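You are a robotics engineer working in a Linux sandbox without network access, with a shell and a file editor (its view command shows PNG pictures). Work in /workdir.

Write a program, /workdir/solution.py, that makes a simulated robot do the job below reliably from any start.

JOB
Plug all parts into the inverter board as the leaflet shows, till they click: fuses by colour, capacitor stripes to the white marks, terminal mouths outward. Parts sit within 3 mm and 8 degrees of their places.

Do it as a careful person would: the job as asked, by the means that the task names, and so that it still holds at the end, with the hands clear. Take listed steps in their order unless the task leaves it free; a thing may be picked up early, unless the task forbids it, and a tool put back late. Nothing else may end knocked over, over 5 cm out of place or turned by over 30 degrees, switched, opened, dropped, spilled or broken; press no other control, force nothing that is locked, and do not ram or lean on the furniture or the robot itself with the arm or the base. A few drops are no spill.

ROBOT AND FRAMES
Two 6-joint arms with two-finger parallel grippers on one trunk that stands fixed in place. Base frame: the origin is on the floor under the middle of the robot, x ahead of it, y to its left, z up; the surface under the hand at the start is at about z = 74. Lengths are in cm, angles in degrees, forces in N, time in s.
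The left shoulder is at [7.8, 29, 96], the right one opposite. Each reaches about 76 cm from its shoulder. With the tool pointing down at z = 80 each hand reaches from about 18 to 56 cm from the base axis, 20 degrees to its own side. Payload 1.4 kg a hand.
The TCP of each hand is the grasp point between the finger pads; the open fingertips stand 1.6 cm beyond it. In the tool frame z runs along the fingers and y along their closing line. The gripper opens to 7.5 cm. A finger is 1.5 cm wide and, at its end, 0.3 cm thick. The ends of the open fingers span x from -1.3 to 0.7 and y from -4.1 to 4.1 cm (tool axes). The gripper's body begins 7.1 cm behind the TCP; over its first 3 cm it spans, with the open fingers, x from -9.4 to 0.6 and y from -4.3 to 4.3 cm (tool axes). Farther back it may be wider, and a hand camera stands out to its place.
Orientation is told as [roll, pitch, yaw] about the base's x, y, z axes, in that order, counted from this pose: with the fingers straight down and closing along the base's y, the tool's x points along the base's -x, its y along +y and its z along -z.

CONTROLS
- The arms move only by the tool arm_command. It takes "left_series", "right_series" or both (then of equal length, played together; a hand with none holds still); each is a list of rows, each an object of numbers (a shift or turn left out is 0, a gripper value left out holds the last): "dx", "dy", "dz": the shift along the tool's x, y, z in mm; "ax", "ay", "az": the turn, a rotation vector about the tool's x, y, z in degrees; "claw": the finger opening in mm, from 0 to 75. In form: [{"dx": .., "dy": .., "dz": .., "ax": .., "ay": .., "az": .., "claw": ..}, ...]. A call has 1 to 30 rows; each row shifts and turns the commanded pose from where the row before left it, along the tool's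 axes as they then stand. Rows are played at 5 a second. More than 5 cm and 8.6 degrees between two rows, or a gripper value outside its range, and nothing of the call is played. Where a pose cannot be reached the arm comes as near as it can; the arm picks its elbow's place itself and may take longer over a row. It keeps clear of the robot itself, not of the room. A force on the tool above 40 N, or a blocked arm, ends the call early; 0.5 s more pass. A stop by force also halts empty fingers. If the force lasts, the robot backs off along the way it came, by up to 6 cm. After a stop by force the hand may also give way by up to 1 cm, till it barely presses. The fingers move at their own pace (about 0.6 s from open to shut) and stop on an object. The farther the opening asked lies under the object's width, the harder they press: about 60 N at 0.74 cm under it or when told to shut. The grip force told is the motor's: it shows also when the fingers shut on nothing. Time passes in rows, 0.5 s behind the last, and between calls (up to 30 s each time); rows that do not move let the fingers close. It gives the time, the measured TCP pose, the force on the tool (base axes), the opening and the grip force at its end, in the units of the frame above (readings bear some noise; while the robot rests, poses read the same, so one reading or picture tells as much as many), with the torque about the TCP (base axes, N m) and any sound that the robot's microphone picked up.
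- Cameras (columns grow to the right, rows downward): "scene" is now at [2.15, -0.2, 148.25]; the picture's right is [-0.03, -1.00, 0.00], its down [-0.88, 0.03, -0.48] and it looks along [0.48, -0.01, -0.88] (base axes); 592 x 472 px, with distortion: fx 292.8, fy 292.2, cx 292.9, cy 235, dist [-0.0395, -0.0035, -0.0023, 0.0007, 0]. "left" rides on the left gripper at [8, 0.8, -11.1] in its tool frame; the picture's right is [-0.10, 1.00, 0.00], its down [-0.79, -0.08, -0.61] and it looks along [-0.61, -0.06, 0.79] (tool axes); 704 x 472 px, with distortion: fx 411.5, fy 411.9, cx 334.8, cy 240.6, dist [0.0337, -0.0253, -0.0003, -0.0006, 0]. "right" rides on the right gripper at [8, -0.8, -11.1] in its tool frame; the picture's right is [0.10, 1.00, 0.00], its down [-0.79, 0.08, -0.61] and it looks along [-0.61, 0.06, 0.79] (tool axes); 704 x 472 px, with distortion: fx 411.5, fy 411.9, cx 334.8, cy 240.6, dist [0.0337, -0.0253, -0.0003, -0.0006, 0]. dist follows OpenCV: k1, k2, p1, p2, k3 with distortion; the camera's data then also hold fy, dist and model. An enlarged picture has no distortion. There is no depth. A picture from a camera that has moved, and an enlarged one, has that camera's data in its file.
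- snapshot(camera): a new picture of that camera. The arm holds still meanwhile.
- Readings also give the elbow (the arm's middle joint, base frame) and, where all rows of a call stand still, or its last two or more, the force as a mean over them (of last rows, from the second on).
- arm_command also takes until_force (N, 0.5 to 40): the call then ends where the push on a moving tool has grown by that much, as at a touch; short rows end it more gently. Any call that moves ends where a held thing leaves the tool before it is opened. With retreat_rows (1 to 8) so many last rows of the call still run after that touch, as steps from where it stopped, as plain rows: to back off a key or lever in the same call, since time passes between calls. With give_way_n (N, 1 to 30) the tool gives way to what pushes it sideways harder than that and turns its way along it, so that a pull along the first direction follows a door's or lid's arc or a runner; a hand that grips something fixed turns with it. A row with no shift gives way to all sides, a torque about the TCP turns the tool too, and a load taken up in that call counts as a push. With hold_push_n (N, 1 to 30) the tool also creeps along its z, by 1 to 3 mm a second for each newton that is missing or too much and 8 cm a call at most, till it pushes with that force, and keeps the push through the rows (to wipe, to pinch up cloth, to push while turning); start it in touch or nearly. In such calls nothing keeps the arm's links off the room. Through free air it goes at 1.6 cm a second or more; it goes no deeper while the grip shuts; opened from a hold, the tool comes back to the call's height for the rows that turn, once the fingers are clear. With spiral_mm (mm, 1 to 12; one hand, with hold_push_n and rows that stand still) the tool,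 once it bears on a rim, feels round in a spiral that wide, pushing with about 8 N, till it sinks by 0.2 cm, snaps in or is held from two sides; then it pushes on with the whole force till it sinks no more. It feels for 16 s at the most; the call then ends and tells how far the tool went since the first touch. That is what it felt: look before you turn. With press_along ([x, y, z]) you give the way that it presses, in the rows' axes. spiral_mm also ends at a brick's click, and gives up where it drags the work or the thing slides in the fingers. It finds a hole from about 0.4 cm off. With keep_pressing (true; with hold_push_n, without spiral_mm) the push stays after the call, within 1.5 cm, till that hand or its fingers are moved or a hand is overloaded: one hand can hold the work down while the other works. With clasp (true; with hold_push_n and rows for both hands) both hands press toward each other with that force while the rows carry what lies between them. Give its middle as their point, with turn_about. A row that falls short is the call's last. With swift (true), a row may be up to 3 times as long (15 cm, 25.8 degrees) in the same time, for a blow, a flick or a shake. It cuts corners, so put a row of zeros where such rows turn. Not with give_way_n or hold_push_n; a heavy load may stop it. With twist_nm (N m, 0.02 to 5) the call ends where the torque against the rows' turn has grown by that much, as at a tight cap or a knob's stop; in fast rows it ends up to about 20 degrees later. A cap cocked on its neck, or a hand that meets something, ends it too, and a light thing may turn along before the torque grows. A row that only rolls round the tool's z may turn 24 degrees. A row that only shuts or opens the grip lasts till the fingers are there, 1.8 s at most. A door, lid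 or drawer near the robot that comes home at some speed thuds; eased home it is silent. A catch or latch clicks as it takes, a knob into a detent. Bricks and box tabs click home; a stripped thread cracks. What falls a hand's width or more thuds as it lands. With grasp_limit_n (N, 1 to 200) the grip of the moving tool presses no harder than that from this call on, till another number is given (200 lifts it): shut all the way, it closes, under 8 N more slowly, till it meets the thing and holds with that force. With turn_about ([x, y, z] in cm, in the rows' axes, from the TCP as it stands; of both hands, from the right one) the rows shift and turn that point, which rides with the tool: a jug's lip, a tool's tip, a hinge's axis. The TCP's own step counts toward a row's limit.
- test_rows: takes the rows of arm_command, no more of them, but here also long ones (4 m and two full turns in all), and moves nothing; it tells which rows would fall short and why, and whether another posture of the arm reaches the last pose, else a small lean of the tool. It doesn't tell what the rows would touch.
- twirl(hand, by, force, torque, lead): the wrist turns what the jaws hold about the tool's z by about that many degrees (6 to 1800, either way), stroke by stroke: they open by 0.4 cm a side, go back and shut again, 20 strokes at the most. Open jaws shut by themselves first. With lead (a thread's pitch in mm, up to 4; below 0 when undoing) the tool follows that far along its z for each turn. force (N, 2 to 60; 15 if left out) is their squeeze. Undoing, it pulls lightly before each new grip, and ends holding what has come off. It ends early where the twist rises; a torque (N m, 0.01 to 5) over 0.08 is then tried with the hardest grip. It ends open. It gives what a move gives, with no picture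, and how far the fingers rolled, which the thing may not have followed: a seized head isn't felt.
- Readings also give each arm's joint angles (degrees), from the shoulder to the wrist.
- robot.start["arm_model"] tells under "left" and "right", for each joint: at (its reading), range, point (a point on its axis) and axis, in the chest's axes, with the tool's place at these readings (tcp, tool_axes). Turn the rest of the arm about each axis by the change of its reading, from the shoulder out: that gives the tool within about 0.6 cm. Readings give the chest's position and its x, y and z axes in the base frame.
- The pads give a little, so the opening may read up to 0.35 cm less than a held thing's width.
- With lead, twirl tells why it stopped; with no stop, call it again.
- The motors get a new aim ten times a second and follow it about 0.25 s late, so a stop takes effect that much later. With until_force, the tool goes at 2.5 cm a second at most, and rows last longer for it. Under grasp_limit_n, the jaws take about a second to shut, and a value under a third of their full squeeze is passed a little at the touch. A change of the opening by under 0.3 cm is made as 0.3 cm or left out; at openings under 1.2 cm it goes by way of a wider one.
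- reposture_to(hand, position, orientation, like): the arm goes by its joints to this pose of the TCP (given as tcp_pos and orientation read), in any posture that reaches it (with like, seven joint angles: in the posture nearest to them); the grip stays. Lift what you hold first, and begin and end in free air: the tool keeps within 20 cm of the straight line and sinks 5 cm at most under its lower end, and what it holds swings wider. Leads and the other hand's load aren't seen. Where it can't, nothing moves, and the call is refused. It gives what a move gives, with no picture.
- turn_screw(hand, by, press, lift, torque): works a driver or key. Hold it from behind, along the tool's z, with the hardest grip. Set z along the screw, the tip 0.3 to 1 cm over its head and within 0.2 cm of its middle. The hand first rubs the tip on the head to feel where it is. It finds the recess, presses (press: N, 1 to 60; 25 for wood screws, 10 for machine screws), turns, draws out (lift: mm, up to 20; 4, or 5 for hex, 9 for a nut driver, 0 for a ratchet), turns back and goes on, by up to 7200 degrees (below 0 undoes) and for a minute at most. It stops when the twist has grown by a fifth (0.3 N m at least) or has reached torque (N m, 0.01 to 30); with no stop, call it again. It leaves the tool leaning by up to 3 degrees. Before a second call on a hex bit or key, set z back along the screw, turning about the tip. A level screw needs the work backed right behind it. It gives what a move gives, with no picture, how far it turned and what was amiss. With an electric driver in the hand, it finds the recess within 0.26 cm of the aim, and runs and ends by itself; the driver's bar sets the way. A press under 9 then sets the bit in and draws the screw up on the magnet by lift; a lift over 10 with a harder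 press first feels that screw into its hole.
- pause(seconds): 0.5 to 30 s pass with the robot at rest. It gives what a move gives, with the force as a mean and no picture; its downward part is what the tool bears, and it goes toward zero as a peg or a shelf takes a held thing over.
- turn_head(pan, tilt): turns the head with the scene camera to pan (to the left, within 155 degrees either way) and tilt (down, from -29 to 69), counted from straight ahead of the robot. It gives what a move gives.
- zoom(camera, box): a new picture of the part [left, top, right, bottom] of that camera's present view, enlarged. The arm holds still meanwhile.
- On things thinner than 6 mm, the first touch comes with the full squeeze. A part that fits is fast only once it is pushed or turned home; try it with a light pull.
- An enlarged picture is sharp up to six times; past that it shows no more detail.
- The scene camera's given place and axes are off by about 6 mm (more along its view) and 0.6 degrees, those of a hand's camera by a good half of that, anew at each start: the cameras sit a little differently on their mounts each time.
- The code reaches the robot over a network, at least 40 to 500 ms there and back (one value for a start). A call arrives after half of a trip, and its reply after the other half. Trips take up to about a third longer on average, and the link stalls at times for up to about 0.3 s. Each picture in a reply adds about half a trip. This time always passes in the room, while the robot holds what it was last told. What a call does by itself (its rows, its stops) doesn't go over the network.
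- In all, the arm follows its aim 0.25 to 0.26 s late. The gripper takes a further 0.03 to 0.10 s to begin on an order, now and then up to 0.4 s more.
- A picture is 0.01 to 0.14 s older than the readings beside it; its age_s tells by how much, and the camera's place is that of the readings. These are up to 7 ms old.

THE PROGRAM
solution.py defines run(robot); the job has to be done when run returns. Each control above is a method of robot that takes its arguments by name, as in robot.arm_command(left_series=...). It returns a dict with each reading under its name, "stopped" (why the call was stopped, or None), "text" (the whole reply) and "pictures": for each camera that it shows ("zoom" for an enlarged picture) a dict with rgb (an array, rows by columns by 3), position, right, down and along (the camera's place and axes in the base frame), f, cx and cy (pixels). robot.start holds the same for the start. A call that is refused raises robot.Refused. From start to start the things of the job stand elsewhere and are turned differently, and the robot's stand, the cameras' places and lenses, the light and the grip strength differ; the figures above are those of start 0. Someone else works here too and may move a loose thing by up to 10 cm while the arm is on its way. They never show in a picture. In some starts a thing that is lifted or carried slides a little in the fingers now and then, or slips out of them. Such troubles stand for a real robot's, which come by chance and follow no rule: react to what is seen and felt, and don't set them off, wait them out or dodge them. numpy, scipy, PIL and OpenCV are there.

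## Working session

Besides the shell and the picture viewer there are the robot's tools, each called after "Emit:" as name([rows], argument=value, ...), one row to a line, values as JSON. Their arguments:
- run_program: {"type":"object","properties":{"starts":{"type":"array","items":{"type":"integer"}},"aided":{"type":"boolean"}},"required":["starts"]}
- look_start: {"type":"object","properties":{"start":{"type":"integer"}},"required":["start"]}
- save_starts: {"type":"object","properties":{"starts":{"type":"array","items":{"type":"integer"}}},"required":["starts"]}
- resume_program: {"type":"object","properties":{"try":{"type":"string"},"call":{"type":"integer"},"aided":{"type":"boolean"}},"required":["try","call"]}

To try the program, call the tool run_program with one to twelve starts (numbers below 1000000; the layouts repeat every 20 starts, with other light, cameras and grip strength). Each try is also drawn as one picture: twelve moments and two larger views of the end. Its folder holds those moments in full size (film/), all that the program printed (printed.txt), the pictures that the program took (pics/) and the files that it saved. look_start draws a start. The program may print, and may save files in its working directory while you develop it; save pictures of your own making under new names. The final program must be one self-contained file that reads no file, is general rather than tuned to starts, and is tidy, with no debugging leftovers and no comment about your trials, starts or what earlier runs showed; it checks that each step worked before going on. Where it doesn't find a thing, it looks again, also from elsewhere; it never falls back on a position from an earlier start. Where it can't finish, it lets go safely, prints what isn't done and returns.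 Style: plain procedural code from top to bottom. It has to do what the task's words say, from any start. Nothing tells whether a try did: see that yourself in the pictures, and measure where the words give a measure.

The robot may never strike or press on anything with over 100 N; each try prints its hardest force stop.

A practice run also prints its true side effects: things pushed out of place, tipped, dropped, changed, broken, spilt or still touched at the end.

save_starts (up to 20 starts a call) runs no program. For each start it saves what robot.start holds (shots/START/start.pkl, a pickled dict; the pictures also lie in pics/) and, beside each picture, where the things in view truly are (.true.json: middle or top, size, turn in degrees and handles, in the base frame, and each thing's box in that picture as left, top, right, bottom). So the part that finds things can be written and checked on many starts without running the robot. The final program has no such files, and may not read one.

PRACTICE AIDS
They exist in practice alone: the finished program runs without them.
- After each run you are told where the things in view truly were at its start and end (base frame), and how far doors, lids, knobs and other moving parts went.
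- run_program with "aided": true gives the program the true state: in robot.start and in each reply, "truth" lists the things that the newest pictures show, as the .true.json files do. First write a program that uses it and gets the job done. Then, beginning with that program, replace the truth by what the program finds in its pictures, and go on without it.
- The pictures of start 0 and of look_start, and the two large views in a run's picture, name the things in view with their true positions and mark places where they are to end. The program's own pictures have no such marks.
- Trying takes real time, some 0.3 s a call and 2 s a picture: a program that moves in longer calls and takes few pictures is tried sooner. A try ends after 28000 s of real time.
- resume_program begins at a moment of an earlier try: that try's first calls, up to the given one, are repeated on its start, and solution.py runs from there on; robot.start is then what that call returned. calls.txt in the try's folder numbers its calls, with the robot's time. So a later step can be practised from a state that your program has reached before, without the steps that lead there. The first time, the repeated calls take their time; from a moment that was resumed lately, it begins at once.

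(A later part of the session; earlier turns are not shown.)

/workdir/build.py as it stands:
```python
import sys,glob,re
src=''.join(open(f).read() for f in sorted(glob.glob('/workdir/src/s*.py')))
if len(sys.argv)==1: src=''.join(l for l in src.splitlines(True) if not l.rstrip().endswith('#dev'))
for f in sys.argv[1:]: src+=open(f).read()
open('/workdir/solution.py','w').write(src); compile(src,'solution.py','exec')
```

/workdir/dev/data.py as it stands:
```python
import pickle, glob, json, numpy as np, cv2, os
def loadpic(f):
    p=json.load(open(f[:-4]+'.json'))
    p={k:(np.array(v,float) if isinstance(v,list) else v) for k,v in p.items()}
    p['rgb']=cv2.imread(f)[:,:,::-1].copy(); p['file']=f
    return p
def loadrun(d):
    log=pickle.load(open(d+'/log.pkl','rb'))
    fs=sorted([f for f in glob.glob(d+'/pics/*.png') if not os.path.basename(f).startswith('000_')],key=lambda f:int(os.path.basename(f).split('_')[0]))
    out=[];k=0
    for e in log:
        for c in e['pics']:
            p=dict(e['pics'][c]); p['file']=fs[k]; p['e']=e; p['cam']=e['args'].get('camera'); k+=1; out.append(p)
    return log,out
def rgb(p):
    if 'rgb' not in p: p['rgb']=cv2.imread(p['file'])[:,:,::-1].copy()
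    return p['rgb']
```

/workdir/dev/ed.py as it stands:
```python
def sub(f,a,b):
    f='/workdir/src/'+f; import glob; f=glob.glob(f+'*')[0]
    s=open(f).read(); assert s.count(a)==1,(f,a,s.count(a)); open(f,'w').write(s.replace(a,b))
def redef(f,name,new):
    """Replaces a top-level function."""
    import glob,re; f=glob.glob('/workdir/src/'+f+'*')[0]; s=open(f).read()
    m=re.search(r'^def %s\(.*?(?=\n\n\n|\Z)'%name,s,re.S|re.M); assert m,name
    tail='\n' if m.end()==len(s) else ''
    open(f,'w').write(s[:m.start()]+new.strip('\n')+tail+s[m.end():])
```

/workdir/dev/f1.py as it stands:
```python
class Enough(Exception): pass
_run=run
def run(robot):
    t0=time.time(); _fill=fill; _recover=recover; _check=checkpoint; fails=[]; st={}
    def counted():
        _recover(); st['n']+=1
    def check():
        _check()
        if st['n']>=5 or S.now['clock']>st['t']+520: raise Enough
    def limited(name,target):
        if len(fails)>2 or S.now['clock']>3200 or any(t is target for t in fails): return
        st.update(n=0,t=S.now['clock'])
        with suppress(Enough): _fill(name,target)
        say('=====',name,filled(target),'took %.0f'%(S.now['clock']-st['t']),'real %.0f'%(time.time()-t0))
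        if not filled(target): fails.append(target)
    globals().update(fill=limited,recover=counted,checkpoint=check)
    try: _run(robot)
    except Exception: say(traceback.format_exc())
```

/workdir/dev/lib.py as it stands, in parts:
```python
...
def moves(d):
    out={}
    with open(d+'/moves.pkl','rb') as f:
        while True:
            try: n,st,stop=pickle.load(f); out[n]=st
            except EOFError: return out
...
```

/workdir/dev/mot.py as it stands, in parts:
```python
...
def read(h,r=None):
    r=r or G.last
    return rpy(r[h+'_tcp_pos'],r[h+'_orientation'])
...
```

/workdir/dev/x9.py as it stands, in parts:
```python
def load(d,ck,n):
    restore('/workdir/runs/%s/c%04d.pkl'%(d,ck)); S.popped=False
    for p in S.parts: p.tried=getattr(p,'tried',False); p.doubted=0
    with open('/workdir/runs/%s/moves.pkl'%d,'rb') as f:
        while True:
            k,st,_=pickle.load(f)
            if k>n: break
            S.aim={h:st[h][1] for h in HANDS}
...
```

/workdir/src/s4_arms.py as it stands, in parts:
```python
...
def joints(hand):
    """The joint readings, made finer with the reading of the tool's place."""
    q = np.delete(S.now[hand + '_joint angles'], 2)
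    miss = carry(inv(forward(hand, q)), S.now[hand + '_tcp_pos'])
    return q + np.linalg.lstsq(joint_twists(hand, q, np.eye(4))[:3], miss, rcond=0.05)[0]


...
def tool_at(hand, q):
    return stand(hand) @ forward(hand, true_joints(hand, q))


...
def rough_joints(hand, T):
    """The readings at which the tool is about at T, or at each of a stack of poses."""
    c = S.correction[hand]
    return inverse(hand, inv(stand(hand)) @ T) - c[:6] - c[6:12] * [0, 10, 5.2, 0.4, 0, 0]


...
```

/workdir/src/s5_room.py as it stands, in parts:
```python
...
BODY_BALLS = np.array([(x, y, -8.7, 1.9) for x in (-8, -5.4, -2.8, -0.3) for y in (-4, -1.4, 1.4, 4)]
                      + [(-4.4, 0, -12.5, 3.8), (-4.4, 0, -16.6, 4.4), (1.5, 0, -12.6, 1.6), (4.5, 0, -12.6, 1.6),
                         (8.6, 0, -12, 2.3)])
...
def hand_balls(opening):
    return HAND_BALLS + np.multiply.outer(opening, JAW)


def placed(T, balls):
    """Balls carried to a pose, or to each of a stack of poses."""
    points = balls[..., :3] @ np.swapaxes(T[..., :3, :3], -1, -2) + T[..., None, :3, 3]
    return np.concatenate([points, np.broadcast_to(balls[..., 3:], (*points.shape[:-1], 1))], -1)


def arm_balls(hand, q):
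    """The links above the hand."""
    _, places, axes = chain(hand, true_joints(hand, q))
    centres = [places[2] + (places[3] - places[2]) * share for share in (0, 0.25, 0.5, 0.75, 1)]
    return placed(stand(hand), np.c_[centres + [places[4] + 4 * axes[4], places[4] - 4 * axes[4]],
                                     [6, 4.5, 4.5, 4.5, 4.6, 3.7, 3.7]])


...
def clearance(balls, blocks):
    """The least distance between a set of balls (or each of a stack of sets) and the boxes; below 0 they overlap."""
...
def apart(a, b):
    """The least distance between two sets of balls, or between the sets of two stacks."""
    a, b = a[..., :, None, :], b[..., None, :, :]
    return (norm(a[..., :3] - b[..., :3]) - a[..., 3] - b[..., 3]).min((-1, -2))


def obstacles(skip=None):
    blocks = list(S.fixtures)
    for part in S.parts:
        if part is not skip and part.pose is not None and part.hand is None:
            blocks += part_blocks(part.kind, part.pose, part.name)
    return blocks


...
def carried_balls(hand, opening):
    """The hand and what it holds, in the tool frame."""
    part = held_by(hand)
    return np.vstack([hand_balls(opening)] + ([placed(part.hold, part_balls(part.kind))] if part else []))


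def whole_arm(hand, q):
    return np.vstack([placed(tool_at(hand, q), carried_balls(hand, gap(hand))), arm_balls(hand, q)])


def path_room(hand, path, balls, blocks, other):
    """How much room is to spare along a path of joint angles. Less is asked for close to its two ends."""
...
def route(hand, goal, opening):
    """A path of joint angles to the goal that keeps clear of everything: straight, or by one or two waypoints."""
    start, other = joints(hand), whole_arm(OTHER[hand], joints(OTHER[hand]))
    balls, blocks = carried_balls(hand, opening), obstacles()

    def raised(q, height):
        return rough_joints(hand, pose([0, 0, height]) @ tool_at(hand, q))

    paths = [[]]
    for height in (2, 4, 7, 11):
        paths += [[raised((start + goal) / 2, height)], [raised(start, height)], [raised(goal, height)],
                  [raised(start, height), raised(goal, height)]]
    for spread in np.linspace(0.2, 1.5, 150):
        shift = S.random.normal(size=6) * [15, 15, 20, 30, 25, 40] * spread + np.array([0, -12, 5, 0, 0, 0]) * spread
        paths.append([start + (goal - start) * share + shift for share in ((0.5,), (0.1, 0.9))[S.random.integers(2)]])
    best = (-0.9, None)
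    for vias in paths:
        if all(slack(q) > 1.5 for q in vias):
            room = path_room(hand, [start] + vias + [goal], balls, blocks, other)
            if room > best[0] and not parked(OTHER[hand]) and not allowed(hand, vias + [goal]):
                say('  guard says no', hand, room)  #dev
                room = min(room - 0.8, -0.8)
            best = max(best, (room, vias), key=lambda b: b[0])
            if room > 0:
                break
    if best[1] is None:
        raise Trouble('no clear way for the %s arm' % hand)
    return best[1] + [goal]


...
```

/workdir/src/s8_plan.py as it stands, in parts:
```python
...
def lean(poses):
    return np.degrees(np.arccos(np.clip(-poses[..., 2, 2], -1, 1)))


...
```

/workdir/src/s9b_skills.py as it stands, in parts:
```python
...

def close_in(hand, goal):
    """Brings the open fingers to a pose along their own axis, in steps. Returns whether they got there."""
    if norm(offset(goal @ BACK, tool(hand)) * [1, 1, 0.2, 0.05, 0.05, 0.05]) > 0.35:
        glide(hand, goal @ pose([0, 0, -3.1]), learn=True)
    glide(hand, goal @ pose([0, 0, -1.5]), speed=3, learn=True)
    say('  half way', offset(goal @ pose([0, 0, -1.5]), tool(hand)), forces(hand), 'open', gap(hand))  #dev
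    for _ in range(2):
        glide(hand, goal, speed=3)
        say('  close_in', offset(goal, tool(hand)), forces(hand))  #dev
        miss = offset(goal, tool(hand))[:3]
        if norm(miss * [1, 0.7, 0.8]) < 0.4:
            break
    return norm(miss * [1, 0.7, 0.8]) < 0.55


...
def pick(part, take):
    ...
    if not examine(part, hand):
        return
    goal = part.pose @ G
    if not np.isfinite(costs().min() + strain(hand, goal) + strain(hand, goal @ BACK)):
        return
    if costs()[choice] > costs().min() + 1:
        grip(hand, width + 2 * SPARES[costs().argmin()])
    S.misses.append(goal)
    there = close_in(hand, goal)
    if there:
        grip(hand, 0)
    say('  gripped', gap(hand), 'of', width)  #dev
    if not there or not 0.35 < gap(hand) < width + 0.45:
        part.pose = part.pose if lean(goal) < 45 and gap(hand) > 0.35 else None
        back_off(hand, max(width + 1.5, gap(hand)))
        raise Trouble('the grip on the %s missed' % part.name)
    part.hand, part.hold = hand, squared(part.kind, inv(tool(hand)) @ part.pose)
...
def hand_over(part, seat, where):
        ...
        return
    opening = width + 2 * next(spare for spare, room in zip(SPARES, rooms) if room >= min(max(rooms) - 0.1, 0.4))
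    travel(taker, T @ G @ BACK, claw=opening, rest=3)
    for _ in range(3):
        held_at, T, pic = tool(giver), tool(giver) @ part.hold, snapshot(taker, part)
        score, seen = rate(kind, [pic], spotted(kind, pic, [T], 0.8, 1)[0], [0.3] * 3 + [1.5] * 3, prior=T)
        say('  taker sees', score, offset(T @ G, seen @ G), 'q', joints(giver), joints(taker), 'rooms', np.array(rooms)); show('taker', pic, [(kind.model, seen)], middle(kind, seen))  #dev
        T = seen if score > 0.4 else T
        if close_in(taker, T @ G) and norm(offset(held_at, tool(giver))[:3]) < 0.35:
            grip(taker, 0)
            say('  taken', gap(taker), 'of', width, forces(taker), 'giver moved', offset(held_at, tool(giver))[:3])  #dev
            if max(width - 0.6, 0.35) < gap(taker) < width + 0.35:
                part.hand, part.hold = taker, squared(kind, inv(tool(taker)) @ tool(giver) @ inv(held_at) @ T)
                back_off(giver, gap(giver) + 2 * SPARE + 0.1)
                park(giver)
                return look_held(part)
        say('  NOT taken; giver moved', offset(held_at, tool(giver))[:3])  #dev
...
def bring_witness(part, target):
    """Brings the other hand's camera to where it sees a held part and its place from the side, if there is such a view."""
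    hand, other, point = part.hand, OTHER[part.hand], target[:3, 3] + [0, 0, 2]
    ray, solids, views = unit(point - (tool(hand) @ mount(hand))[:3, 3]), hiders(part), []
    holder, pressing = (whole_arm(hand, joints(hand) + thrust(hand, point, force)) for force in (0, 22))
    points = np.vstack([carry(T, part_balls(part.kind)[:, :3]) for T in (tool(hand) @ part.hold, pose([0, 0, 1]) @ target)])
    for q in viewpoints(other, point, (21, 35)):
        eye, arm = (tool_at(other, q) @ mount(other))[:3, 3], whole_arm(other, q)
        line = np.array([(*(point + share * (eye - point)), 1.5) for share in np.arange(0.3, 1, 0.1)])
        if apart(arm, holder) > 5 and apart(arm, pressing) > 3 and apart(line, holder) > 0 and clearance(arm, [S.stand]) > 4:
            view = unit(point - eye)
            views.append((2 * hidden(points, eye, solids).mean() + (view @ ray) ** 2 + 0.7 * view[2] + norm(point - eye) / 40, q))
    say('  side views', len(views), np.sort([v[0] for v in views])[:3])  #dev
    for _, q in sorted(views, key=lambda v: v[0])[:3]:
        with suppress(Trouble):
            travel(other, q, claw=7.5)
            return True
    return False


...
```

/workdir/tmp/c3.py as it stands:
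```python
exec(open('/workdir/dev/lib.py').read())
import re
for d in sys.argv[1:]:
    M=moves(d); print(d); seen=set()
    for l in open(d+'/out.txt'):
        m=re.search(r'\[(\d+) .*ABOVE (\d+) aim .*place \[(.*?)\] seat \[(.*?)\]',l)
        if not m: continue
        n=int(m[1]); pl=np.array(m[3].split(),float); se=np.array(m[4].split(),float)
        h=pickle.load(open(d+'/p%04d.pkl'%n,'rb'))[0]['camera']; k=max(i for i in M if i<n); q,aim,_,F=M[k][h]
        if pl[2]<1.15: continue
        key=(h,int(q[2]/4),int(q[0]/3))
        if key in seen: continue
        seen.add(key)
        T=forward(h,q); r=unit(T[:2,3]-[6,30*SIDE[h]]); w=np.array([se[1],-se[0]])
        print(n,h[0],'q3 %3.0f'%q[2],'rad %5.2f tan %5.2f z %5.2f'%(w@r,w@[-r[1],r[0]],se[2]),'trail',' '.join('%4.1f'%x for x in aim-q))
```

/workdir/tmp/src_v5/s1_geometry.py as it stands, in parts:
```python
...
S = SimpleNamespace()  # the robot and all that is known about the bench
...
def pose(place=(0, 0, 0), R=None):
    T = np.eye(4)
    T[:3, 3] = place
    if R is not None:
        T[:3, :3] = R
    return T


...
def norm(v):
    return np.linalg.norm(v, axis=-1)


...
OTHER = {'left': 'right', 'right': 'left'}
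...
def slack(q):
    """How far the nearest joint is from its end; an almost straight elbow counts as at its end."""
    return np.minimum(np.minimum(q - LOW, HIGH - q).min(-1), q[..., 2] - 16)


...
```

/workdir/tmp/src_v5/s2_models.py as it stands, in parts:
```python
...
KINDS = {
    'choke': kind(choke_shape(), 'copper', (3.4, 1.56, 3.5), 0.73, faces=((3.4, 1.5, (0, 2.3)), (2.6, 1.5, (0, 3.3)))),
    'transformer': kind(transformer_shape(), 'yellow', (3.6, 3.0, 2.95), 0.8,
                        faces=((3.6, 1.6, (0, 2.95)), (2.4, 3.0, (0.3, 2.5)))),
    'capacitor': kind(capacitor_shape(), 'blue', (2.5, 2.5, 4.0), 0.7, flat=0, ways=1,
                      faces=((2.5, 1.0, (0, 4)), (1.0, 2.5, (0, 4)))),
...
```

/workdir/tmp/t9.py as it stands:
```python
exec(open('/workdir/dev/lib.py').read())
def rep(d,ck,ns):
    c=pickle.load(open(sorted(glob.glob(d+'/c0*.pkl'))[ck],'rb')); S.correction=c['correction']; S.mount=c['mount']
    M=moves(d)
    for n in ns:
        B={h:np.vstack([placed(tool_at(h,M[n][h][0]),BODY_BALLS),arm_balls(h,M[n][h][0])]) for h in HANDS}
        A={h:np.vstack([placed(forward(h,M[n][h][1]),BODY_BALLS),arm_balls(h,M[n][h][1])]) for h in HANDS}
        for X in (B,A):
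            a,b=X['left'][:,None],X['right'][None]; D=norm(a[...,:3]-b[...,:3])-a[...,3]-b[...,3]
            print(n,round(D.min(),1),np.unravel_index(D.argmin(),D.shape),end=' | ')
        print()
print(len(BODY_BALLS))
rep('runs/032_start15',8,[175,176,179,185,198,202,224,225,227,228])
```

View /workdir/tmp/m.png

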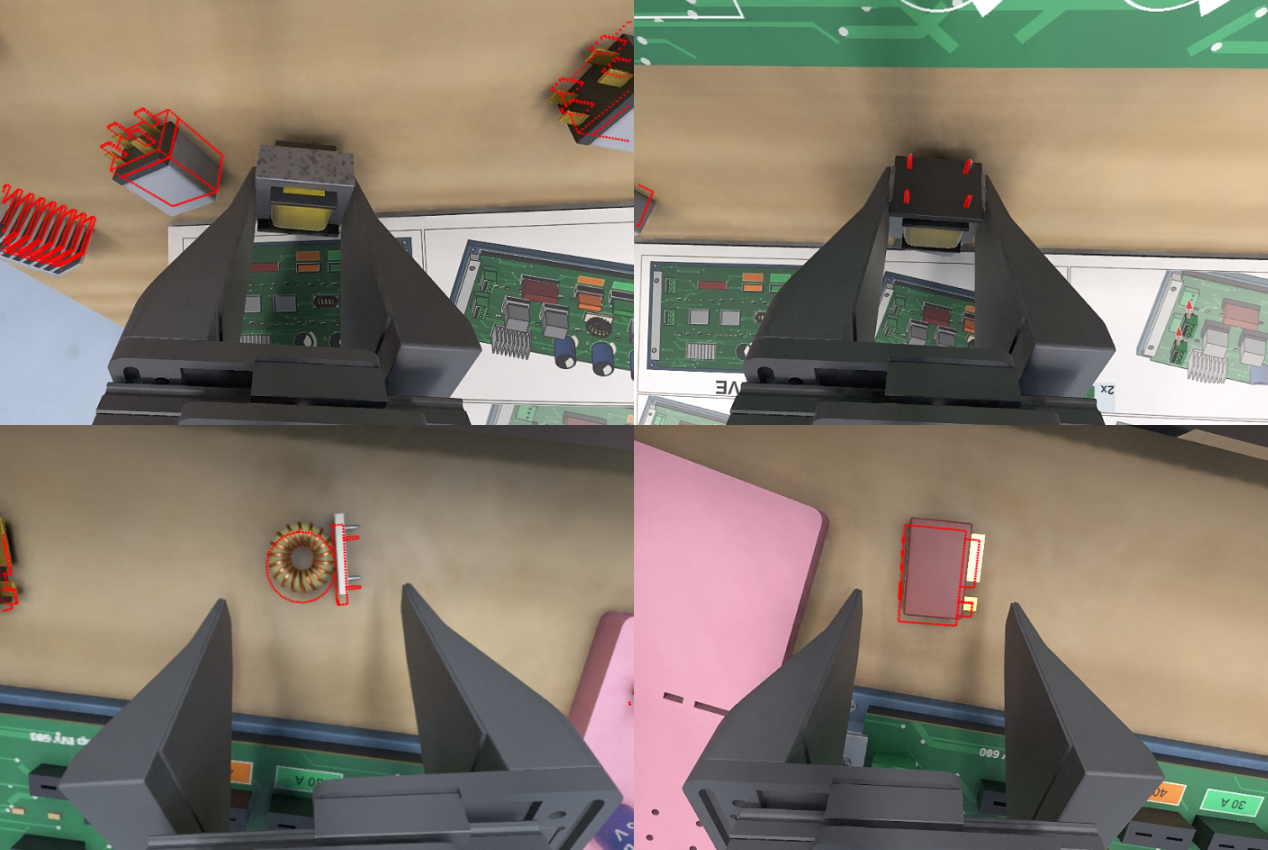

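```bash
cd /workdir && export OMP_NUM_THREADS=1; cat > tmp/t12.py <<'E'
exec(open('/workdir/dev/lib.py').read())
import re
for d in sys.argv[1:]:
    cs={int(f[-8:-4]):f for f in glob.glob(d+'/c0*.pkl')}; M=moves(d); h=None
    for l in open(d+'/out.txt'):
        if 'FETCH' in l: h='left' if ' left ' in l else 'right'; name=l.split('FETCH ')[1][:9]
        if ' taken ' in l or 'taker' in l: h=None
        if 'close_in' in l and h:
            n=int(l[1:].split()[0]); c=pickle.load(open(cs[max(k for k in cs if k<=n)],'rb')); S.correction=c['correction']; S.mount=c['mount']
            q,aim,g,F=M[n][h]; T=tool_at(h,q); B=placed(T,hand_balls(g)); room=clearance(B,[c['stand']]); ra=clearance(arm_balls(h,q),[c['stand']])
            if room<3 or F[2]>7.5:
                k=np.argmin([clearance(b[None],[c['stand']]) for b in B])
                print(d[5:],n,name,h[0],'at',T[:3,3].round(1),'lean %.0f'%lean(T),'stand %.1f ball %d arm %.1f'%(room,k-len(B)+len(BODY_BALLS),ra),'tips %.2f'%((B[:,2]-B[:,3]).min()-74),'miss z',l.split('[')[2].split()[2],'Fz %.0f'%F[2])
E
python3 tmp/t12.py runs/03[123]_* | cut -c1-140; grep -n "def find_stand" -A14 src/s6_setup.py
```

```text
031_start1 339 relay rig r at [29.2  8.3 75.7] lean 1 stand 1.6 ball 3 arm 5.5 tips 0.15 miss z .02 Fz 3
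031_start13 69 choke lef l at [18.9  2.6 76. ] lean 19 stand 1.2 ball -11 arm 6.7 tips 0.33 miss z .09 Fz 3
031_start13 329 relay lef l at [25.2  3.1 76.4] lean 0 stand 1.6 ball 20 arm 7.7 tips 0.90 miss z -.08 Fz 2
031_start13 398 orange fu l at [18.7  8.3 75.7] lean 24 stand 1.5 ball 20 arm 7.1 tips -0.01 miss z -.11 Fz 6
031_start13 418 orange fu r at [26.2 11.7 75.6] lean 23 stand 2.9 ball 3 arm 8.4 tips 0.02 miss z -.18 Fz 4
031_start13 491 terminal  l at [26.8 -8.9 76.6] lean 0 stand 0.7 ball 20 arm 10.9 tips 1.05 miss z -.54 Fz 6
031_start13 492 terminal  l at [26.7 -9.  76.6] lean 0 stand 0.7 ball 20 arm 10.8 tips 1.07 miss z -.56 Fz 5
031_start3 73 choke rig r at [29.1  1.6 75.5] lean 1 stand 2.3 ball 3 arm 5.8 tips 0.02 miss z .22 Fz 3
031_start3 74 choke rig r at [29.2  1.9 75.8] lean 1 stand 2.4 ball 3 arm 6.0 tips 0.22 miss z .01 Fz -0
031_start3 462 terminal  r at [ 28.6 -27.7  77.8] lean 1 stand 2.2 ball 20 arm 10.7 tips 2.31 miss z -.02 Fz 3
032_start11 411 driver le l at [ 25.4 -16.1  75.6] lean 10 stand 1.7 ball -1 arm 5.3 tips 0.05 miss z -.15 Fz 2
032_start11 694 terminal  l at [26.5 -9.2 75.7] lean 11 stand 2.0 ball 20 arm 11.7 tips 0.01 miss z .15 Fz 4
032_start12 256 heat sink l at [ 25.8 -18.5  75.8] lean 11 stand 0.3 ball 20 arm 5.9 tips 0.20 miss z .12 Fz 1
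032_start12 322 relay lef l at [26.2 -4.8 75.8] lean 0 stand 2.1 ball 0 arm 5.4 tips 0.32 miss z -.06 Fz 3
032_start12 452 terminal  r at [ 28.7 -34.5  77.8] lean 1 stand 2.0 ball 20 arm 10.5 tips 2.29 miss z -.00 Fz 3
032_start16 266 driver le l at [24.8 10.6 75.8] lean 1 stand 1.4 ball 20 arm 6.2 tips 0.26 miss z -.07 Fz 3
032_start16 367 orange fu l at [24.2 23.8 77.5] lean 1 stand 1.6 ball 12 arm 5.3 tips 2.01 miss z -.04 Fz 3
032_start16 432 yellow fu l at [21.9 40.1 75.9] lean 13 stand 0.8 ball 20 arm 7.3 tips 0.28 miss z -.24 Fz 5
032_start16 498 terminal  r at [ 24.4 -22.8  77.7] lean 2 stand 1.4 ball 3 arm 5.1 tips 2.19 miss z .04 Fz 4
032_start17 74 choke lef l at [27.1 -0.7 75.7] lean 1 stand 1.4 ball 20 arm 8.2 tips 0.16 miss z .04 Fz 2
032_start17 248 heat sink l at [26.5  3.6 75.9] lean 0 stand 2.7 ball -9 arm 5.8 tips 0.43 miss z -.09 Fz 3
032_start18 69 choke lef l at [21.7 12.2 76. ] lean 19 stand 2.4 ball 20 arm 8.6 tips 0.27 miss z .12 Fz 3
032_start18 116 transform l at [20.7  3.5 76.7] lean 9 stand 1.2 ball 20 arm 7.1 tips 1.07 miss z .11 Fz 2
032_start18 237 heat sink l at [ 23.2 -12.5  76. ] lean 0 stand 1.8 ball -1 arm 5.5 tips 0.45 miss z -.11 Fz 2
032_start18 470 yellow fu l at [26.3 33.5 76.5] lean 25 stand 1.9 ball 3 arm 2.0 tips 0.70 miss z -.70 Fz 12
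032_start18 471 yellow fu l at [26.3 33.5 76.4] lean 25 stand 1.9 ball 3 arm 1.9 tips 0.64 miss z -.65 Fz 12
032_start18 479 yellow fu l at [25.6 33.8 75.8] lean 19 stand 3.2 ball -81 arm 6.0 tips 0.19 miss z -.35 Fz 12
032_start18 532 terminal  l at [20.9 -6.7 76.4] lean 10 stand 1.0 ball 20 arm 8.5 tips 0.71 miss z -.35 Fz 5
033_start15 295 heat sink l at [24.9  4.8 76.9] lean 10 stand 2.0 ball 20 arm 10.5 tips 1.30 miss z -.04 Fz 1
033_start15 503 terminal  r at [ 29.9 -27.   77.7] lean 1 stand 2.9 ball 20 arm 11.6 tips 2.17 miss z .12 Fz 2
033_start22 514 orange fu r at [26.4  3.9 75.6] lean 22 stand 2.1 ball 3 arm 7.6 tips 0.05 miss z -.28 Fz 7
033_start22 628 terminal  r at [ 28.9 -37.3  77.8] lean 1 stand 2.4 ball 20 arm 11.1 tips 2.29 miss z -.03 Fz 2
033_start24 292 driver le l at [22.4 -4.2 76.1] lean 25 stand 2.4 ball 20 arm 10.6 tips 0.13 miss z -.49 Fz 7
033_start24 469 orange fu l at [24.3  3.3 75.7] lean 17 stand 2.0 ball 20 arm 10.5 tips -0.01 miss z -.20 Fz 6
033_start24 619 terminal  l at [ 20.8 -18.   76.2] lean 19 stand 1.6 ball 20 arm 8.3 tips 0.53 miss z -.30 Fz 2
033_start25 277 capacitor r at [29.6 -6.  76. ] lean 10 stand 2.1 ball 3 arm 4.7 tips 0.37 miss z .10 Fz 1
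033_start25 425 relay lef l at [ 30.  -13.2  75.7] lean 0 stand 1.9 ball 0 arm 5.7 tips 0.24 miss z .01 Fz 3
033_start25 581 yellow fu l at [30.9 29.5 75.5] lean 4 stand 2.7 ball 20 arm 10.3 tips -0.00 miss z .02 Fz 4
033_start25 664 terminal  r at [ 29.  -34.   77.8] lean 1 stand 2.1 ball 20 arm 10.6 tips 2.30 miss z -.01 Fz 3
033_start28 76 choke lef l at [20.2  1.  76.3] lean 23 stand 2.1 ball 20 arm 8.6 tips 0.59 miss z -.78 Fz 8
033_start28 77 choke lef l at [20.2  1.  76.3] lean 23 stand 2.1 ball 20 arm 8.6 tips 0.58 miss z -.77 Fz 9
033_start28 85 choke lef l at [20.1  1.  76.4] lean 24 stand 1.5 ball -93 arm 7.0 tips 0.70 miss z -.82 Fz 12
033_start28 86 choke lef l at [20.1  1.  76.4] lean 24 stand 1.5 ball -93 arm 7.0 tips 0.70 miss z -.82 Fz 11
033_start28 94 choke lef l at [20.2  0.8 76.2] lean 24 stand 2.1 ball 20 arm 9.1 tips 0.49 miss z -.63 Fz 7
033_start28 95 choke lef l at [20.2  0.8 76.2] lean 24 stand 2.0 ball 20 arm 9.1 tips 0.48 miss z -.63 Fz 6
033_start28 109 choke lef l at [25.7 22.7 77.2] lean 2 stand 3.0 ball -73 arm 5.9 tips 1.68 miss z -.10 Fz 4
033_start28 238 transform r at [ 29.9 -26.7  78.9] lean 11 stand 1.7 ball 20 arm 10.3 tips 3.36 miss z -.02 Fz 2
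033_start28 346 capacitor l at [24.7  1.1 76. ] lean 11 stand 2.9 ball 12 arm 5.7 tips 0.30 miss z .03 Fz 2
033_start28 436 driver ri r at [ 22.3 -14.8  76.5] lean 25 stand 3.1 ball 20 arm 10.6 tips 0.62 miss z -.89 Fz 11
033_start28 437 driver ri r at [ 22.3 -14.8  76.4] lean 25 stand 3.1 ball 20 arm 10.6 tips 0.60 miss z -.87 Fz 11
033_start28 447 driver le l at [ 22. -15.  76.] lean 24 stand 2.7 ball 20 arm 9.9 tips 0.22 miss z -.22 Fz 5
033_start28 588 orange fu l at [23.8 17.9 77.4] lean 1 stand 1.4 ball 12 arm 5.0 tips 1.84 miss z .12 Fz 2
033_start28 655 yellow fu l at [26.  31.  75.6] lean 9 stand 1.5 ball 20 arm 10.0 tips 0.05 miss z -.02 Fz 4
033_start28 747 terminal  r at [ 21.9 -30.6  77.8] lean 2 stand 1.1 ball 20 arm 6.2 tips 2.22 miss z .04 Fz 2
033_start29 285 driver le l at [31.4 -3.5 75.7] lean 10 stand 1.9 ball 20 arm 10.8 tips 0.04 miss z .01 Fz 2
033_start29 385 relay rig r at [ 24.9 -20.   75.6] lean 11 stand 1.3 ball 20 arm 9.1 tips -0.00 miss z .11 Fz 3
033_start29 437 orange fu l at [24.   5.1 75.6] lean 3 stand 1.6 ball 12 arm 4.9 tips -0.00 miss z -.06 Fz 5
44:def find_stand():
45-    """Places the robot's stand in the world frame by its front edge."""
46-    edge = build([(box(STAND[0], 70, print_at(STAND[2][1])), None, 1)], 0.5)
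47-    edge.edges = edge.edges[edge.edges[:, 0] > STAND[0][1] - 0.1]
48-    T, _, quality = fit(edge, [dict(S.lens['scene'], hiders=[])], np.eye(4), [1, 0.01, 0.01, 0.01, 0.01, 1],
49-                        reaches=(6, 5, 4, 3, 2, 1.5))
50-    say('  stand', offset(np.eye(4), T), quality)  #dev
51-    if quality > 0.35:
52-        S.stand = block(T, *STAND, name='stand')
53-
54-
55-def sight_board(pic, q):
56-    """Notes for the arm's calibration where a picture, taken at joints q, shows the board. Returns whether it does."""
57-    hand = pic['camera']
58-    camera = tool_at(hand, q) @ mount(hand)
```

```bash
cd /workdir && export OMP_NUM_THREADS=1; sed -i 's/^rep(.*//; s/^print(len.*//' tmp/t9.py; echo "rep(sys.argv[1],int(sys.argv[2]),[n for n in map(int,sys.argv[3:]) if n in moves(sys.argv[1])])" >> tmp/t9.py; python3 tmp/t9.py runs/033_start15 4 154 155 158 | sed 's/np.int64//g'; grep "^\[39[3-9] \|^\[40[0-9] " runs/033_start24/out.txt | grep -v "held\|every row" | cut -c1-250;  grep "^\[13[0-9] " runs/033_start29/out.txt | grep -v "held\|every row" | cut -c1-250
```

```text
154 5.7 ((3), (27)) | 154 2.6 ((2), (27)) | 
155 6.7 ((3), (27)) | 155 3.6 ((3), (27)) | 
158 6.2 ((3), (27)) | 158 2.0 ((2), (27)) | 
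[393 782s]      moved 1.05 [0.02 .04 -.00 -1.11 .17 .17]
[393 782s] OPTIONS relay right direct 12.10 handover 5.27 limit 12.10
[395 789s]      moved 1.07 [-.01 .01 .02 -.11 -.01 .02]
[395 789s] TROUBLE no clear way for the left arm
[396 816s] OPTIONS relay right direct 12.10 handover 5.53 limit 12.10
[398 818s]      moved 1.09 [-.00 -.00 -.01 -.01 -.05 -.05]
[402 852s]   taker sees 0.78 [0.09 -.25 -.19 -1.09 .13 -1.09] q [24 34 95 51 60 33] [71 21 114 14 121 -63] rooms [0.36 .36 .36 .36]
[404 856s]   half way [0.22 -.05 .03 .12 -.04 .00] F=[-3  5  0] open 4.61
[405 858s]   close_in [0.06 -.28 .20 .33 .36 .42] F=[-3  5  1]
[406 859s]   taken 2.00 of 2.05 F=[-2  7  1] giver moved [0.05 -.03 .00]
[131 314s]      moved 0.99 [0.00 -.01 -.01 -.22 -.03 .00]
[132 314s]   text: left hand would fall short: row 22, 23 (row 22: the arm would meet the other arm; short by 0.6 cm and 1.0 degrees; another posture of the arm reaches the last pose)
[132 314s]   guard says no left -0.79
[132 314s] TROUBLE no clear way for the left arm
[133 340s] OPTIONS transformer right direct 12.26 handover 3.47 limit 12.26
[135 342s]      moved 1.02 [0.00 -.00 -.01 -.05 -.03 -.07]
```

```bash
cd /workdir && export OMP_NUM_THREADS=1; python3 - <<'E'
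import sys; sys.path.insert(0,'/workdir/dev')
from ed import *
sub('s9b',"apart(arm, holder) > 5 and apart(arm, pressing) > 3 and","apart(arm, holder) > 7 and apart(arm, pressing) > 4.5 and")
sub('s9b','''def close_in(hand, goal):
    """Brings the open fingers to a pose along their own axis, in steps. Returns whether they got there."""''','''def close_in(hand, goal, short):
    """Brings the open fingers to a pose along their own axis, in steps. Returns whether they got there, or so short of it."""''')
sub('s9b',"    return norm(miss * [1, 0.7, 0.8]) < 0.55","    return norm(miss / [0.55, 0.8, short]) < 1")
sub('s9b',"there = close_in(hand, goal)","there = close_in(hand, goal, 1)")
sub('s9b',"close_in(taker, T @ G) and","close_in(taker, T @ G, 0.7) and")
sub('s5',"""    paths = [[]]
""","""    def drawn_back(q):
        back = rough_joints(hand, tool_at(hand, q) @ pose([0, 0, -5]))
        return [back] * int(apart(whole_arm(hand, q), other) < 5 and slack(back) > 3)

    paths, leaving, arriving = [[]], drawn_back(start), drawn_back(goal)
""")
sub('s5',"""    best = (-0.9, None)
    for vias in paths:
""","""    if leaving or arriving:
        paths = [path for vias in paths for path in (vias, leaving + vias + arriving)]
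    best = (-0.9, None)
    for vias in paths:
""")
sub('s5',"keeps clear of everything: straight, or by one or two waypoints.","keeps clear of everything: straight, or by a few waypoints.")
E
cat > tmp/t13.py <<'E'
exec(open('/workdir/dev/lib.py').read())
import time
say=print
d,ck,n0,n1,h=sys.argv[1],int(sys.argv[2]),int(sys.argv[3]),int(sys.argv[4]),sys.argv[5]
c=pickle.load(open(d+'/c%04d.pkl'%ck,'rb')); vars(S).update(c); S.parts=[SimpleNamespace(kind=KINDS[q['name']],**q) for q in c['parts']]
M=moves(d); st=M[max(k for k in M if k<=n0)]; joints=lambda h:st[h][0]; gap=lambda h:st[h][2]; allowed=lambda *a:True
goal=M[max(k for k in M if k<=n1)][h][0]
for _ in range(3):
    t=time.time()
    try: r=route(h,goal,4.6); print(len(r),round(path_room(h,[joints(h)]+r,carried_balls(h,4.6),obstacles(),whole_arm(OTHER[h],joints(OTHER[h]))),2),round(time.time()-t,1))
    except Trouble as e: print(e)
E
ls runs/033_start24/c039* runs/033_start29/c013*; python3 tmp/t13.py runs/033_start24 396 398 401 left; python3 tmp/t13.py runs/033_start29 133 135 138 left
```

```text
runs/033_start24/c0393.pkl
runs/033_start24/c0396.pkl
runs/033_start29/c0133.pkl
4 0.71 19.9
4 0.11 14.3
4 0.52 15.3
1 99.0 0.0
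1 99.0 0.0
1 99.0 0.0
```

```bash
cd /workdir && export OMP_NUM_THREADS=1; python3 build.py dev/tail.py dev/f1.py; rm -rf tmp/src_v6; cp -r src tmp/src_v6
```

```text
(no output)
```

Emit:
run_program(starts=[80,26,30,34,27,33], aided=true)

```text
start 80: the program ran to its end; ended at 1213 s after 614 calls; force stops 1, the hardest at 40 N; side effects: none; picture: runs/034_start80/film.png
truly, at the start (base frame, cm): smoothing capacitor middle [55.0, 34.1, 75.2], turned -141.0 degrees; smoothing capacitor middle [33.4, 14.5, 77.0], turned -91.0 degrees; smoothing capacitor middle [40.6, 14.3, 77.0], turned -91.0 degrees; heat sink middle [60.8, -27.9, 75.2], turned 28.0 degrees; drive transformer middle [71.3, -32.7, 75.5], turned -133.0 degrees; ring choke middle [56.0, 12.3, 74.8], turned -39.0 degrees; changeover relay middle [58.8, -15.0, 75.0], turned -89.0 degrees; changeover relay middle [34.6, -32.2, 76.6], turned -94.0 degrees; blade fuse middle [26.3, 27.7, 74.4], turned 128.0 degrees; blade fuse middle [49.1, 32.9, 74.4], turned -65.0 degrees; blade fuse middle [26.2, 14.6, 75.9], turned -91.0 degrees; driver module middle [54.3, -7.4, 74.6], turned -89.0 degrees; terminal plug middle [41.8, -32.6, 75.9], turned -94.0 degrees; terminal plug middle [24.6, -10.0, 74.8], turned -144.0 degrees; parts holder middle [37.1, 17.8, 74.7], turned -91.0 degrees; parts holder middle [38.4, -29.0, 74.7], turned -94.0 degrees
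truly, at the end (base frame, cm): smoothing capacitor middle [47.7, 5.5, 77.9], turned -90.0 degrees; smoothing capacitor middle [47.7, -4.1, 77.9], turned -90.0 degrees; smoothing capacitor middle [47.7, 0.6, 77.9], turned -90.0 degrees; heat sink middle [47.9, -11.0, 77.5], turned -90.0 degrees; drive transformer middle [42.3, 5.0, 77.4], turned -90.0 degrees; ring choke middle [42.3, -0.9, 77.6], turned -90.0 degrees; changeover relay middle [42.5, -11.5, 78.6], turned -90.0 degrees; changeover relay middle [42.6, -6.5, 78.5], turned -90.0 degrees; blade fuse middle [37.7, 5.7, 78.0], turned -90.0 degrees; blade fuse middle [37.7, 1.3, 78.1], turned -90.0 degrees; blade fuse middle [37.7, -3.1, 78.1], turned -90.0 degrees; driver module middle [37.5, -9.5, 78.2], turned -90.0 degrees; terminal plug middle [42.7, -16.3, 77.7], turned -90.0 degrees; terminal plug middle [37.7, -16.3, 77.7], turned -90.0 degrees; multimeter middle [28.5, 51.5, 75.1], turned -90.0 degrees; fuse tin middle [39.0, 50.5, 75.0], turned -90.0 degrees
All parts are plugged in.

start 26: the program ran to its end; ended at 1567 s after 762 calls; force stops 0; side effects: none; picture: runs/034_start26/film.png
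truly, at the start (base frame, cm): smoothing capacitor middle [61.6, 9.7, 75.2], turned -177.0 degrees; smoothing capacitor middle [38.7, 10.8, 77.0], turned -89.0 degrees; smoothing capacitor middle [45.9, 10.8, 77.0], turned -89.0 degrees; heat sink middle [62.8, -1.3, 75.2], turned -89.0 degrees; drive transformer middle [33.1, -14.6, 75.5], turned -105.0 degrees; ring choke middle [42.2, 24.6, 74.8], turned 145.0 degrees; changeover relay middle [36.9, -23.7, 75.4], turned -43.0 degrees; changeover relay middle [69.7, -29.6, 75.0], turned -56.0 degrees; blade fuse middle [31.5, 17.5, 75.9], turned -89.0 degrees; blade fuse middle [62.3, 25.6, 74.4], turned 16.0 degrees; blade fuse middle [31.5, 10.7, 75.9], turned -89.0 degrees; driver module middle [37.0, -5.5, 74.9], turned -111.0 degrees; terminal plug middle [49.1, -38.5, 75.9], turned -86.0 degrees; terminal plug middle [29.1, -22.5, 74.8], turned -175.0 degrees; parts holder middle [42.3, 14.2, 74.7], turned -89.0 degrees; tray middle [39.5, 34.0, 75.1], turned -90.0 degrees
truly, at the end (base frame, cm): smoothing capacitor middle [52.7, 0.5, 77.9], turned -90.0 degrees; smoothing capacitor middle [52.7, -9.1, 77.9], turned -90.0 degrees; smoothing capacitor middle [52.7, -4.3, 77.9], turned -90.0 degrees; heat sink middle [52.9, -16.0, 77.5], turned -90.0 degrees; drive transformer middle [47.3, 0.0, 77.4], turned -90.0 degrees; ring choke middle [47.3, -5.9, 77.6], turned -90.0 degrees; changeover relay middle [47.5, -11.5, 78.5], turned -90.0 degrees; changeover relay middle [47.5, -16.5, 78.5], turned -90.0 degrees; blade fuse middle [42.7, 0.7, 78.1], turned -90.0 degrees; blade fuse middle [42.7, -3.7, 78.1], turned -90.0 degrees; blade fuse middle [42.7, -8.1, 78.0], turned -90.0 degrees; driver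 module middle [42.5, -14.6, 78.2], turned -90.0 degrees; terminal plug middle [47.7, -21.3, 77.7], turned -90.0 degrees; terminal plug middle [42.7, -21.3, 77.7], turned -90.0 degrees; multimeter middle [33.5, 46.5, 75.1], turned -90.0 degrees; fuse tin middle [44.0, 45.5, 75.0], turned -90.0 degrees
Trying again: the capacitor does not find its holes
Trying again: the capacitor is not where it was
All parts are plugged in.

start 30: the program ran to its end; ended at 1289 s after 597 calls; force stops 2, the hardest at 40 N; side effects: none; picture: runs/034_start30/film.png
truly, at the start (base frame, cm): smoothing capacitor middle [52.8, 29.8, 77.0], turned -90.0 degrees; smoothing capacitor middle [28.5, 14.1, 75.2], turned -150.0 degrees; smoothing capacitor middle [45.6, 23.0, 77.0], turned -90.0 degrees; heat sink middle [28.7, -9.5, 75.2], turned -3.0 degrees; drive transformer middle [42.8, -21.8, 76.5], turned -98.0 degrees; ring choke middle [25.2, -1.5, 74.8], turned 81.0 degrees; changeover relay middle [55.0, 7.4, 75.0], turned 177.0 degrees; changeover relay middle [59.0, -12.8, 75.0], turned -31.0 degrees; blade fuse middle [31.2, 29.8, 75.9], turned -90.0 degrees; blade fuse middle [45.6, 29.8, 75.9], turned -90.0 degrees; blade fuse middle [31.2, 23.0, 75.9], turned -90.0 degrees; driver module middle [35.6, -20.8, 76.4], turned -98.0 degrees; terminal plug middle [41.8, -28.5, 75.9], turned -98.0 degrees; terminal plug middle [27.6, -26.6, 75.9], turned -98.0 degrees; parts holder middle [38.7, -24.7, 74.7], turned -98.0 degrees; parts holder middle [42.0, 26.4, 74.7], turned -90.0 degrees
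truly, at the end (base frame, cm): smoothing capacitor middle [47.7, 5.7, 77.9], turned -90.0 degrees; smoothing capacitor middle [47.7, 10.5, 77.9], turned -90.0 degrees; smoothing capacitor middle [47.7, 0.9, 77.9], turned -90.0 degrees; heat sink middle [47.9, -6.0, 77.5], turned -90.0 degrees; drive transformer middle [42.3, 10.0, 77.4], turned -90.0 degrees; ring choke middle [42.3, 4.2, 77.7], turned -90.0 degrees; changeover relay middle [42.5, -1.5, 78.5], turned -90.0 degrees; changeover relay middle [42.5, -6.5, 78.5], turned -90.0 degrees; blade fuse middle [37.7, 10.7, 78.0], turned -90.0 degrees; blade fuse middle [37.7, 6.3, 78.1], turned -90.0 degrees; blade fuse middle [37.7, 1.9, 78.0], turned -90.0 degrees; driver module middle [37.5, -4.5, 78.2], turned -90.0 degrees; terminal plug middle [37.7, -11.3, 77.7], turned -90.0 degrees; terminal plug middle [42.7, -11.3, 77.7], turned -90.0 degrees; multimeter middle [28.5, 56.5, 75.1], turned -90.0 degrees; tray middle [34.5, 44.0, 75.1], turned -90.0 degrees
Trying again: the right arm was stopped: out of reach
Trying again: the left arm was stopped: stopped in row 1 (left hand): the held thing left the tool; the commanded pose is now the measured one
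Trying again: the left arm was stopped: stopped in row 6 (left hand): the arm was blocked; the commanded pose is now the measured one
Trying again: the left arm was stopped: stopped in row 6 (left hand): the arm was blocked; the commanded pose is now the measured one
All parts are plugged in.

start 34: the program ran to its end; ended at 1397 s after 749 calls; force stops 0; side effects: none; picture: runs/034_start34/film.png
truly, at the start (base frame, cm): smoothing capacitor middle [63.7, 31.8, 75.2], turned -9.0 degrees; smoothing capacitor middle [46.7, 13.6, 75.2], turned 88.0 degrees; smoothing capacitor middle [45.9, 18.3, 77.0], turned -88.0 degrees; heat sink middle [62.4, -11.3, 75.2], turned 18.0 degrees; drive transformer middle [49.1, -25.8, 76.5], turned -90.0 degrees; ring choke middle [30.2, -1.6, 74.8], turned 128.0 degrees; changeover relay middle [31.4, -12.9, 75.0], turned 67.0 degrees; changeover relay middle [43.7, -39.1, 75.0], turned 6.0 degrees; blade fuse middle [31.3, 24.5, 75.9], turned -88.0 degrees; blade fuse middle [45.7, 25.1, 75.9], turned -88.0 degrees; blade fuse middle [30.7, 11.2, 74.4], turned -28.0 degrees; driver module middle [61.7, -2.2, 74.6], turned -102.0 degrees; terminal plug middle [49.1, -32.6, 75.9], turned -90.0 degrees; terminal plug middle [32.3, -18.8, 74.8], turned -89.0 degrees; multimeter middle [33.5, 51.5, 75.1], turned -90.0 degrees; tray middle [39.5, 39.0, 75.1], turned -90.0 degrees
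truly, at the end (base frame, cm): smoothing capacitor middle [52.7, 0.7, 77.9], turned -90.0 degrees; smoothing capacitor middle [52.7, 5.5, 77.9], turned -90.0 degrees; smoothing capacitor middle [52.7, -4.1, 78.0], turned -90.0 degrees; heat sink middle [52.9, -11.0, 77.5], turned -90.0 degrees; drive transformer middle [47.3, 5.0, 77.4], turned -90.0 degrees; ring choke middle [47.3, -0.9, 77.6], turned -90.0 degrees; changeover relay middle [47.5, -6.5, 78.5], turned -90.0 degrees; changeover relay middle [47.5, -11.5, 78.5], turned -90.0 degrees; blade fuse middle [42.7, 5.7, 78.1], turned -90.0 degrees; blade fuse middle [42.7, 1.3, 78.1], turned -90.0 degrees; blade fuse middle [42.7, -3.1, 78.0], turned -90.0 degrees; driver module middle [42.5, -9.5, 78.2], turned -90.0 degrees; terminal plug middle [47.7, -16.3, 77.7], turned -90.0 degrees; terminal plug middle [42.7, -16.3, 77.6], turned -90.0 degrees; multimeter middle [33.5, 51.5, 75.1], turned -90.0 degrees; tray middle [39.5, 39.0, 75.1], turned -90.0 degrees
Trying again: the grip on the driver missed
All parts are plugged in.

start 27: the program ran to its end; ended at 1215 s after 671 calls; force stops 0; side effects: none; picture: runs/034_start27/film.png
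truly, at the start (base frame, cm): smoothing capacitor middle [53.9, 29.7, 75.2], turned -98.0 degrees; smoothing capacitor middle [32.0, 6.5, 75.2], turned 97.0 degrees; smoothing capacitor middle [50.8, 15.6, 77.0], turned -90.0 degrees; heat sink middle [76.1, -26.1, 75.2], turned 137.0 degrees; drive transformer middle [35.6, -4.7, 75.5], turned 130.0 degrees; ring choke middle [54.9, 36.8, 74.8], turned 54.0 degrees; changeover relay middle [62.5, 4.1, 75.0], turned -37.0 degrees; changeover relay middle [39.3, -30.6, 76.6], turned -100.0 degrees; blade fuse middle [28.1, 24.4, 74.4], turned -166.0 degrees; blade fuse middle [30.0, 16.9, 74.4], turned -9.0 degrees; blade fuse middle [36.4, 15.6, 75.9], turned -90.0 degrees; driver module middle [57.6, -14.3, 74.9], turned 81.0 degrees; terminal plug middle [46.4, -31.9, 75.9], turned -100.0 degrees; terminal plug middle [32.2, -29.3, 75.9], turned -100.0 degrees; parts holder middle [43.5, -27.9, 74.7], turned -100.0 degrees; parts holder middle [47.2, 19.0, 74.7], turned -90.0 degrees
truly, at the end (base frame, cm): smoothing capacitor middle [52.7, 5.5, 77.9], turned -90.0 degrees; smoothing capacitor middle [52.7, 0.7, 77.9], turned -90.0 degrees; smoothing capacitor middle [52.7, -4.1, 77.9], turned -90.0 degrees; heat sink middle [77.2, -26.7, 75.2], turned 136.0 degrees; drive transformer middle [47.3, 5.0, 77.4], turned -90.0 degrees; ring choke middle [47.3, -0.9, 77.6], turned -90.0 degrees; changeover relay middle [47.5, -11.5, 78.5], turned -90.0 degrees; changeover relay middle [47.5, -6.5, 78.5], turned -90.0 degrees; blade fuse middle [42.7, 5.7, 78.0], turned -90.0 degrees; blade fuse middle [42.7, 1.3, 78.0], turned -90.0 degrees; blade fuse middle [42.7, -3.1, 78.1], turned -90.0 degrees; driver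 module middle [42.5, -9.5, 78.2], turned -90.0 degrees; terminal plug middle [42.7, -16.3, 77.7], turned -90.0 degrees; terminal plug middle [47.7, -16.3, 77.7], turned -90.0 degrees; multimeter middle [33.5, 51.5, 75.1], turned -90.0 degrees; tray middle [39.5, 39.0, 75.1], turned -90.0 degrees
Trying again: the grip on the heat sink missed
Trying again: the grip on the heat sink missed
Trying again: no heat sink is within reach
Trying again: no heat sink is within reach
Trying again: no heat sink is within reach
Not plugged in: heat sink

start 33: the program ran to its end; ended at 1390 s after 718 calls; force stops 0; side effects: none; picture: runs/034_start33/film.png
truly, at the start (base frame, cm): smoothing capacitor middle [51.8, 38.9, 75.2], turned -61.0 degrees; smoothing capacitor middle [34.4, 21.2, 77.0], turned -88.0 degrees; smoothing capacitor middle [41.6, 21.5, 77.0], turned -88.0 degrees; heat sink middle [67.1, -21.0, 75.2], turned -173.0 degrees; drive transformer middle [53.0, -14.1, 75.5], turned -77.0 degrees; ring choke middle [19.4, 2.6, 74.8], turned 60.0 degrees; changeover relay middle [54.2, -0.4, 75.0], turned -169.0 degrees; changeover relay middle [26.1, 4.0, 75.0], turned -41.0 degrees; blade fuse middle [27.0, 27.8, 75.9], turned -88.0 degrees; blade fuse middle [41.4, 28.3, 75.9], turned -88.0 degrees; blade fuse middle [18.8, 8.4, 74.4], turned 156.0 degrees; driver module middle [54.5, -30.0, 74.6], turned 162.0 degrees; terminal plug middle [44.1, -17.7, 74.8], turned 60.0 degrees; terminal plug middle [28.0, -8.8, 75.2], turned 180.0 degrees; parts holder middle [37.9, 24.8, 74.7], turned -88.0 degrees; parts holder middle [35.9, -25.5, 74.7], turned -90.0 degrees
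truly, at the end (base frame, cm): smoothing capacitor middle [42.7, 10.5, 77.9], turned -90.0 degrees; smoothing capacitor middle [42.7, 0.9, 77.9], turned -90.0 degrees; smoothing capacitor middle [42.7, 5.6, 77.9], turned -90.0 degrees; heat sink middle [42.9, -6.0, 77.5], turned -90.0 degrees; drive transformer middle [37.3, 10.0, 77.4], turned -90.0 degrees; ring choke middle [37.3, 4.1, 77.6], turned -90.0 degrees; changeover relay middle [37.5, -6.5, 78.5], turned -90.0 degrees; changeover relay middle [37.5, -1.5, 78.5], turned -90.0 degrees; blade fuse middle [32.7, 10.7, 78.1], turned -90.0 degrees; blade fuse middle [32.7, 6.3, 78.1], turned -90.0 degrees; blade fuse middle [32.7, 1.9, 78.1], turned -90.0 degrees; driver module middle [32.5, -4.5, 78.2], turned -90.0 degrees; terminal plug middle [32.7, -11.3, 77.7], turned -90.0 degrees; terminal plug middle [37.7, -11.3, 77.7], turned -90.0 degrees; multimeter middle [23.5, 56.5, 75.1], turned -90.0 degrees; tray middle [29.5, 44.0, 75.1], turned -90.0 degrees
Trying again: the transformer is not where it was
All parts are plugged in.
```

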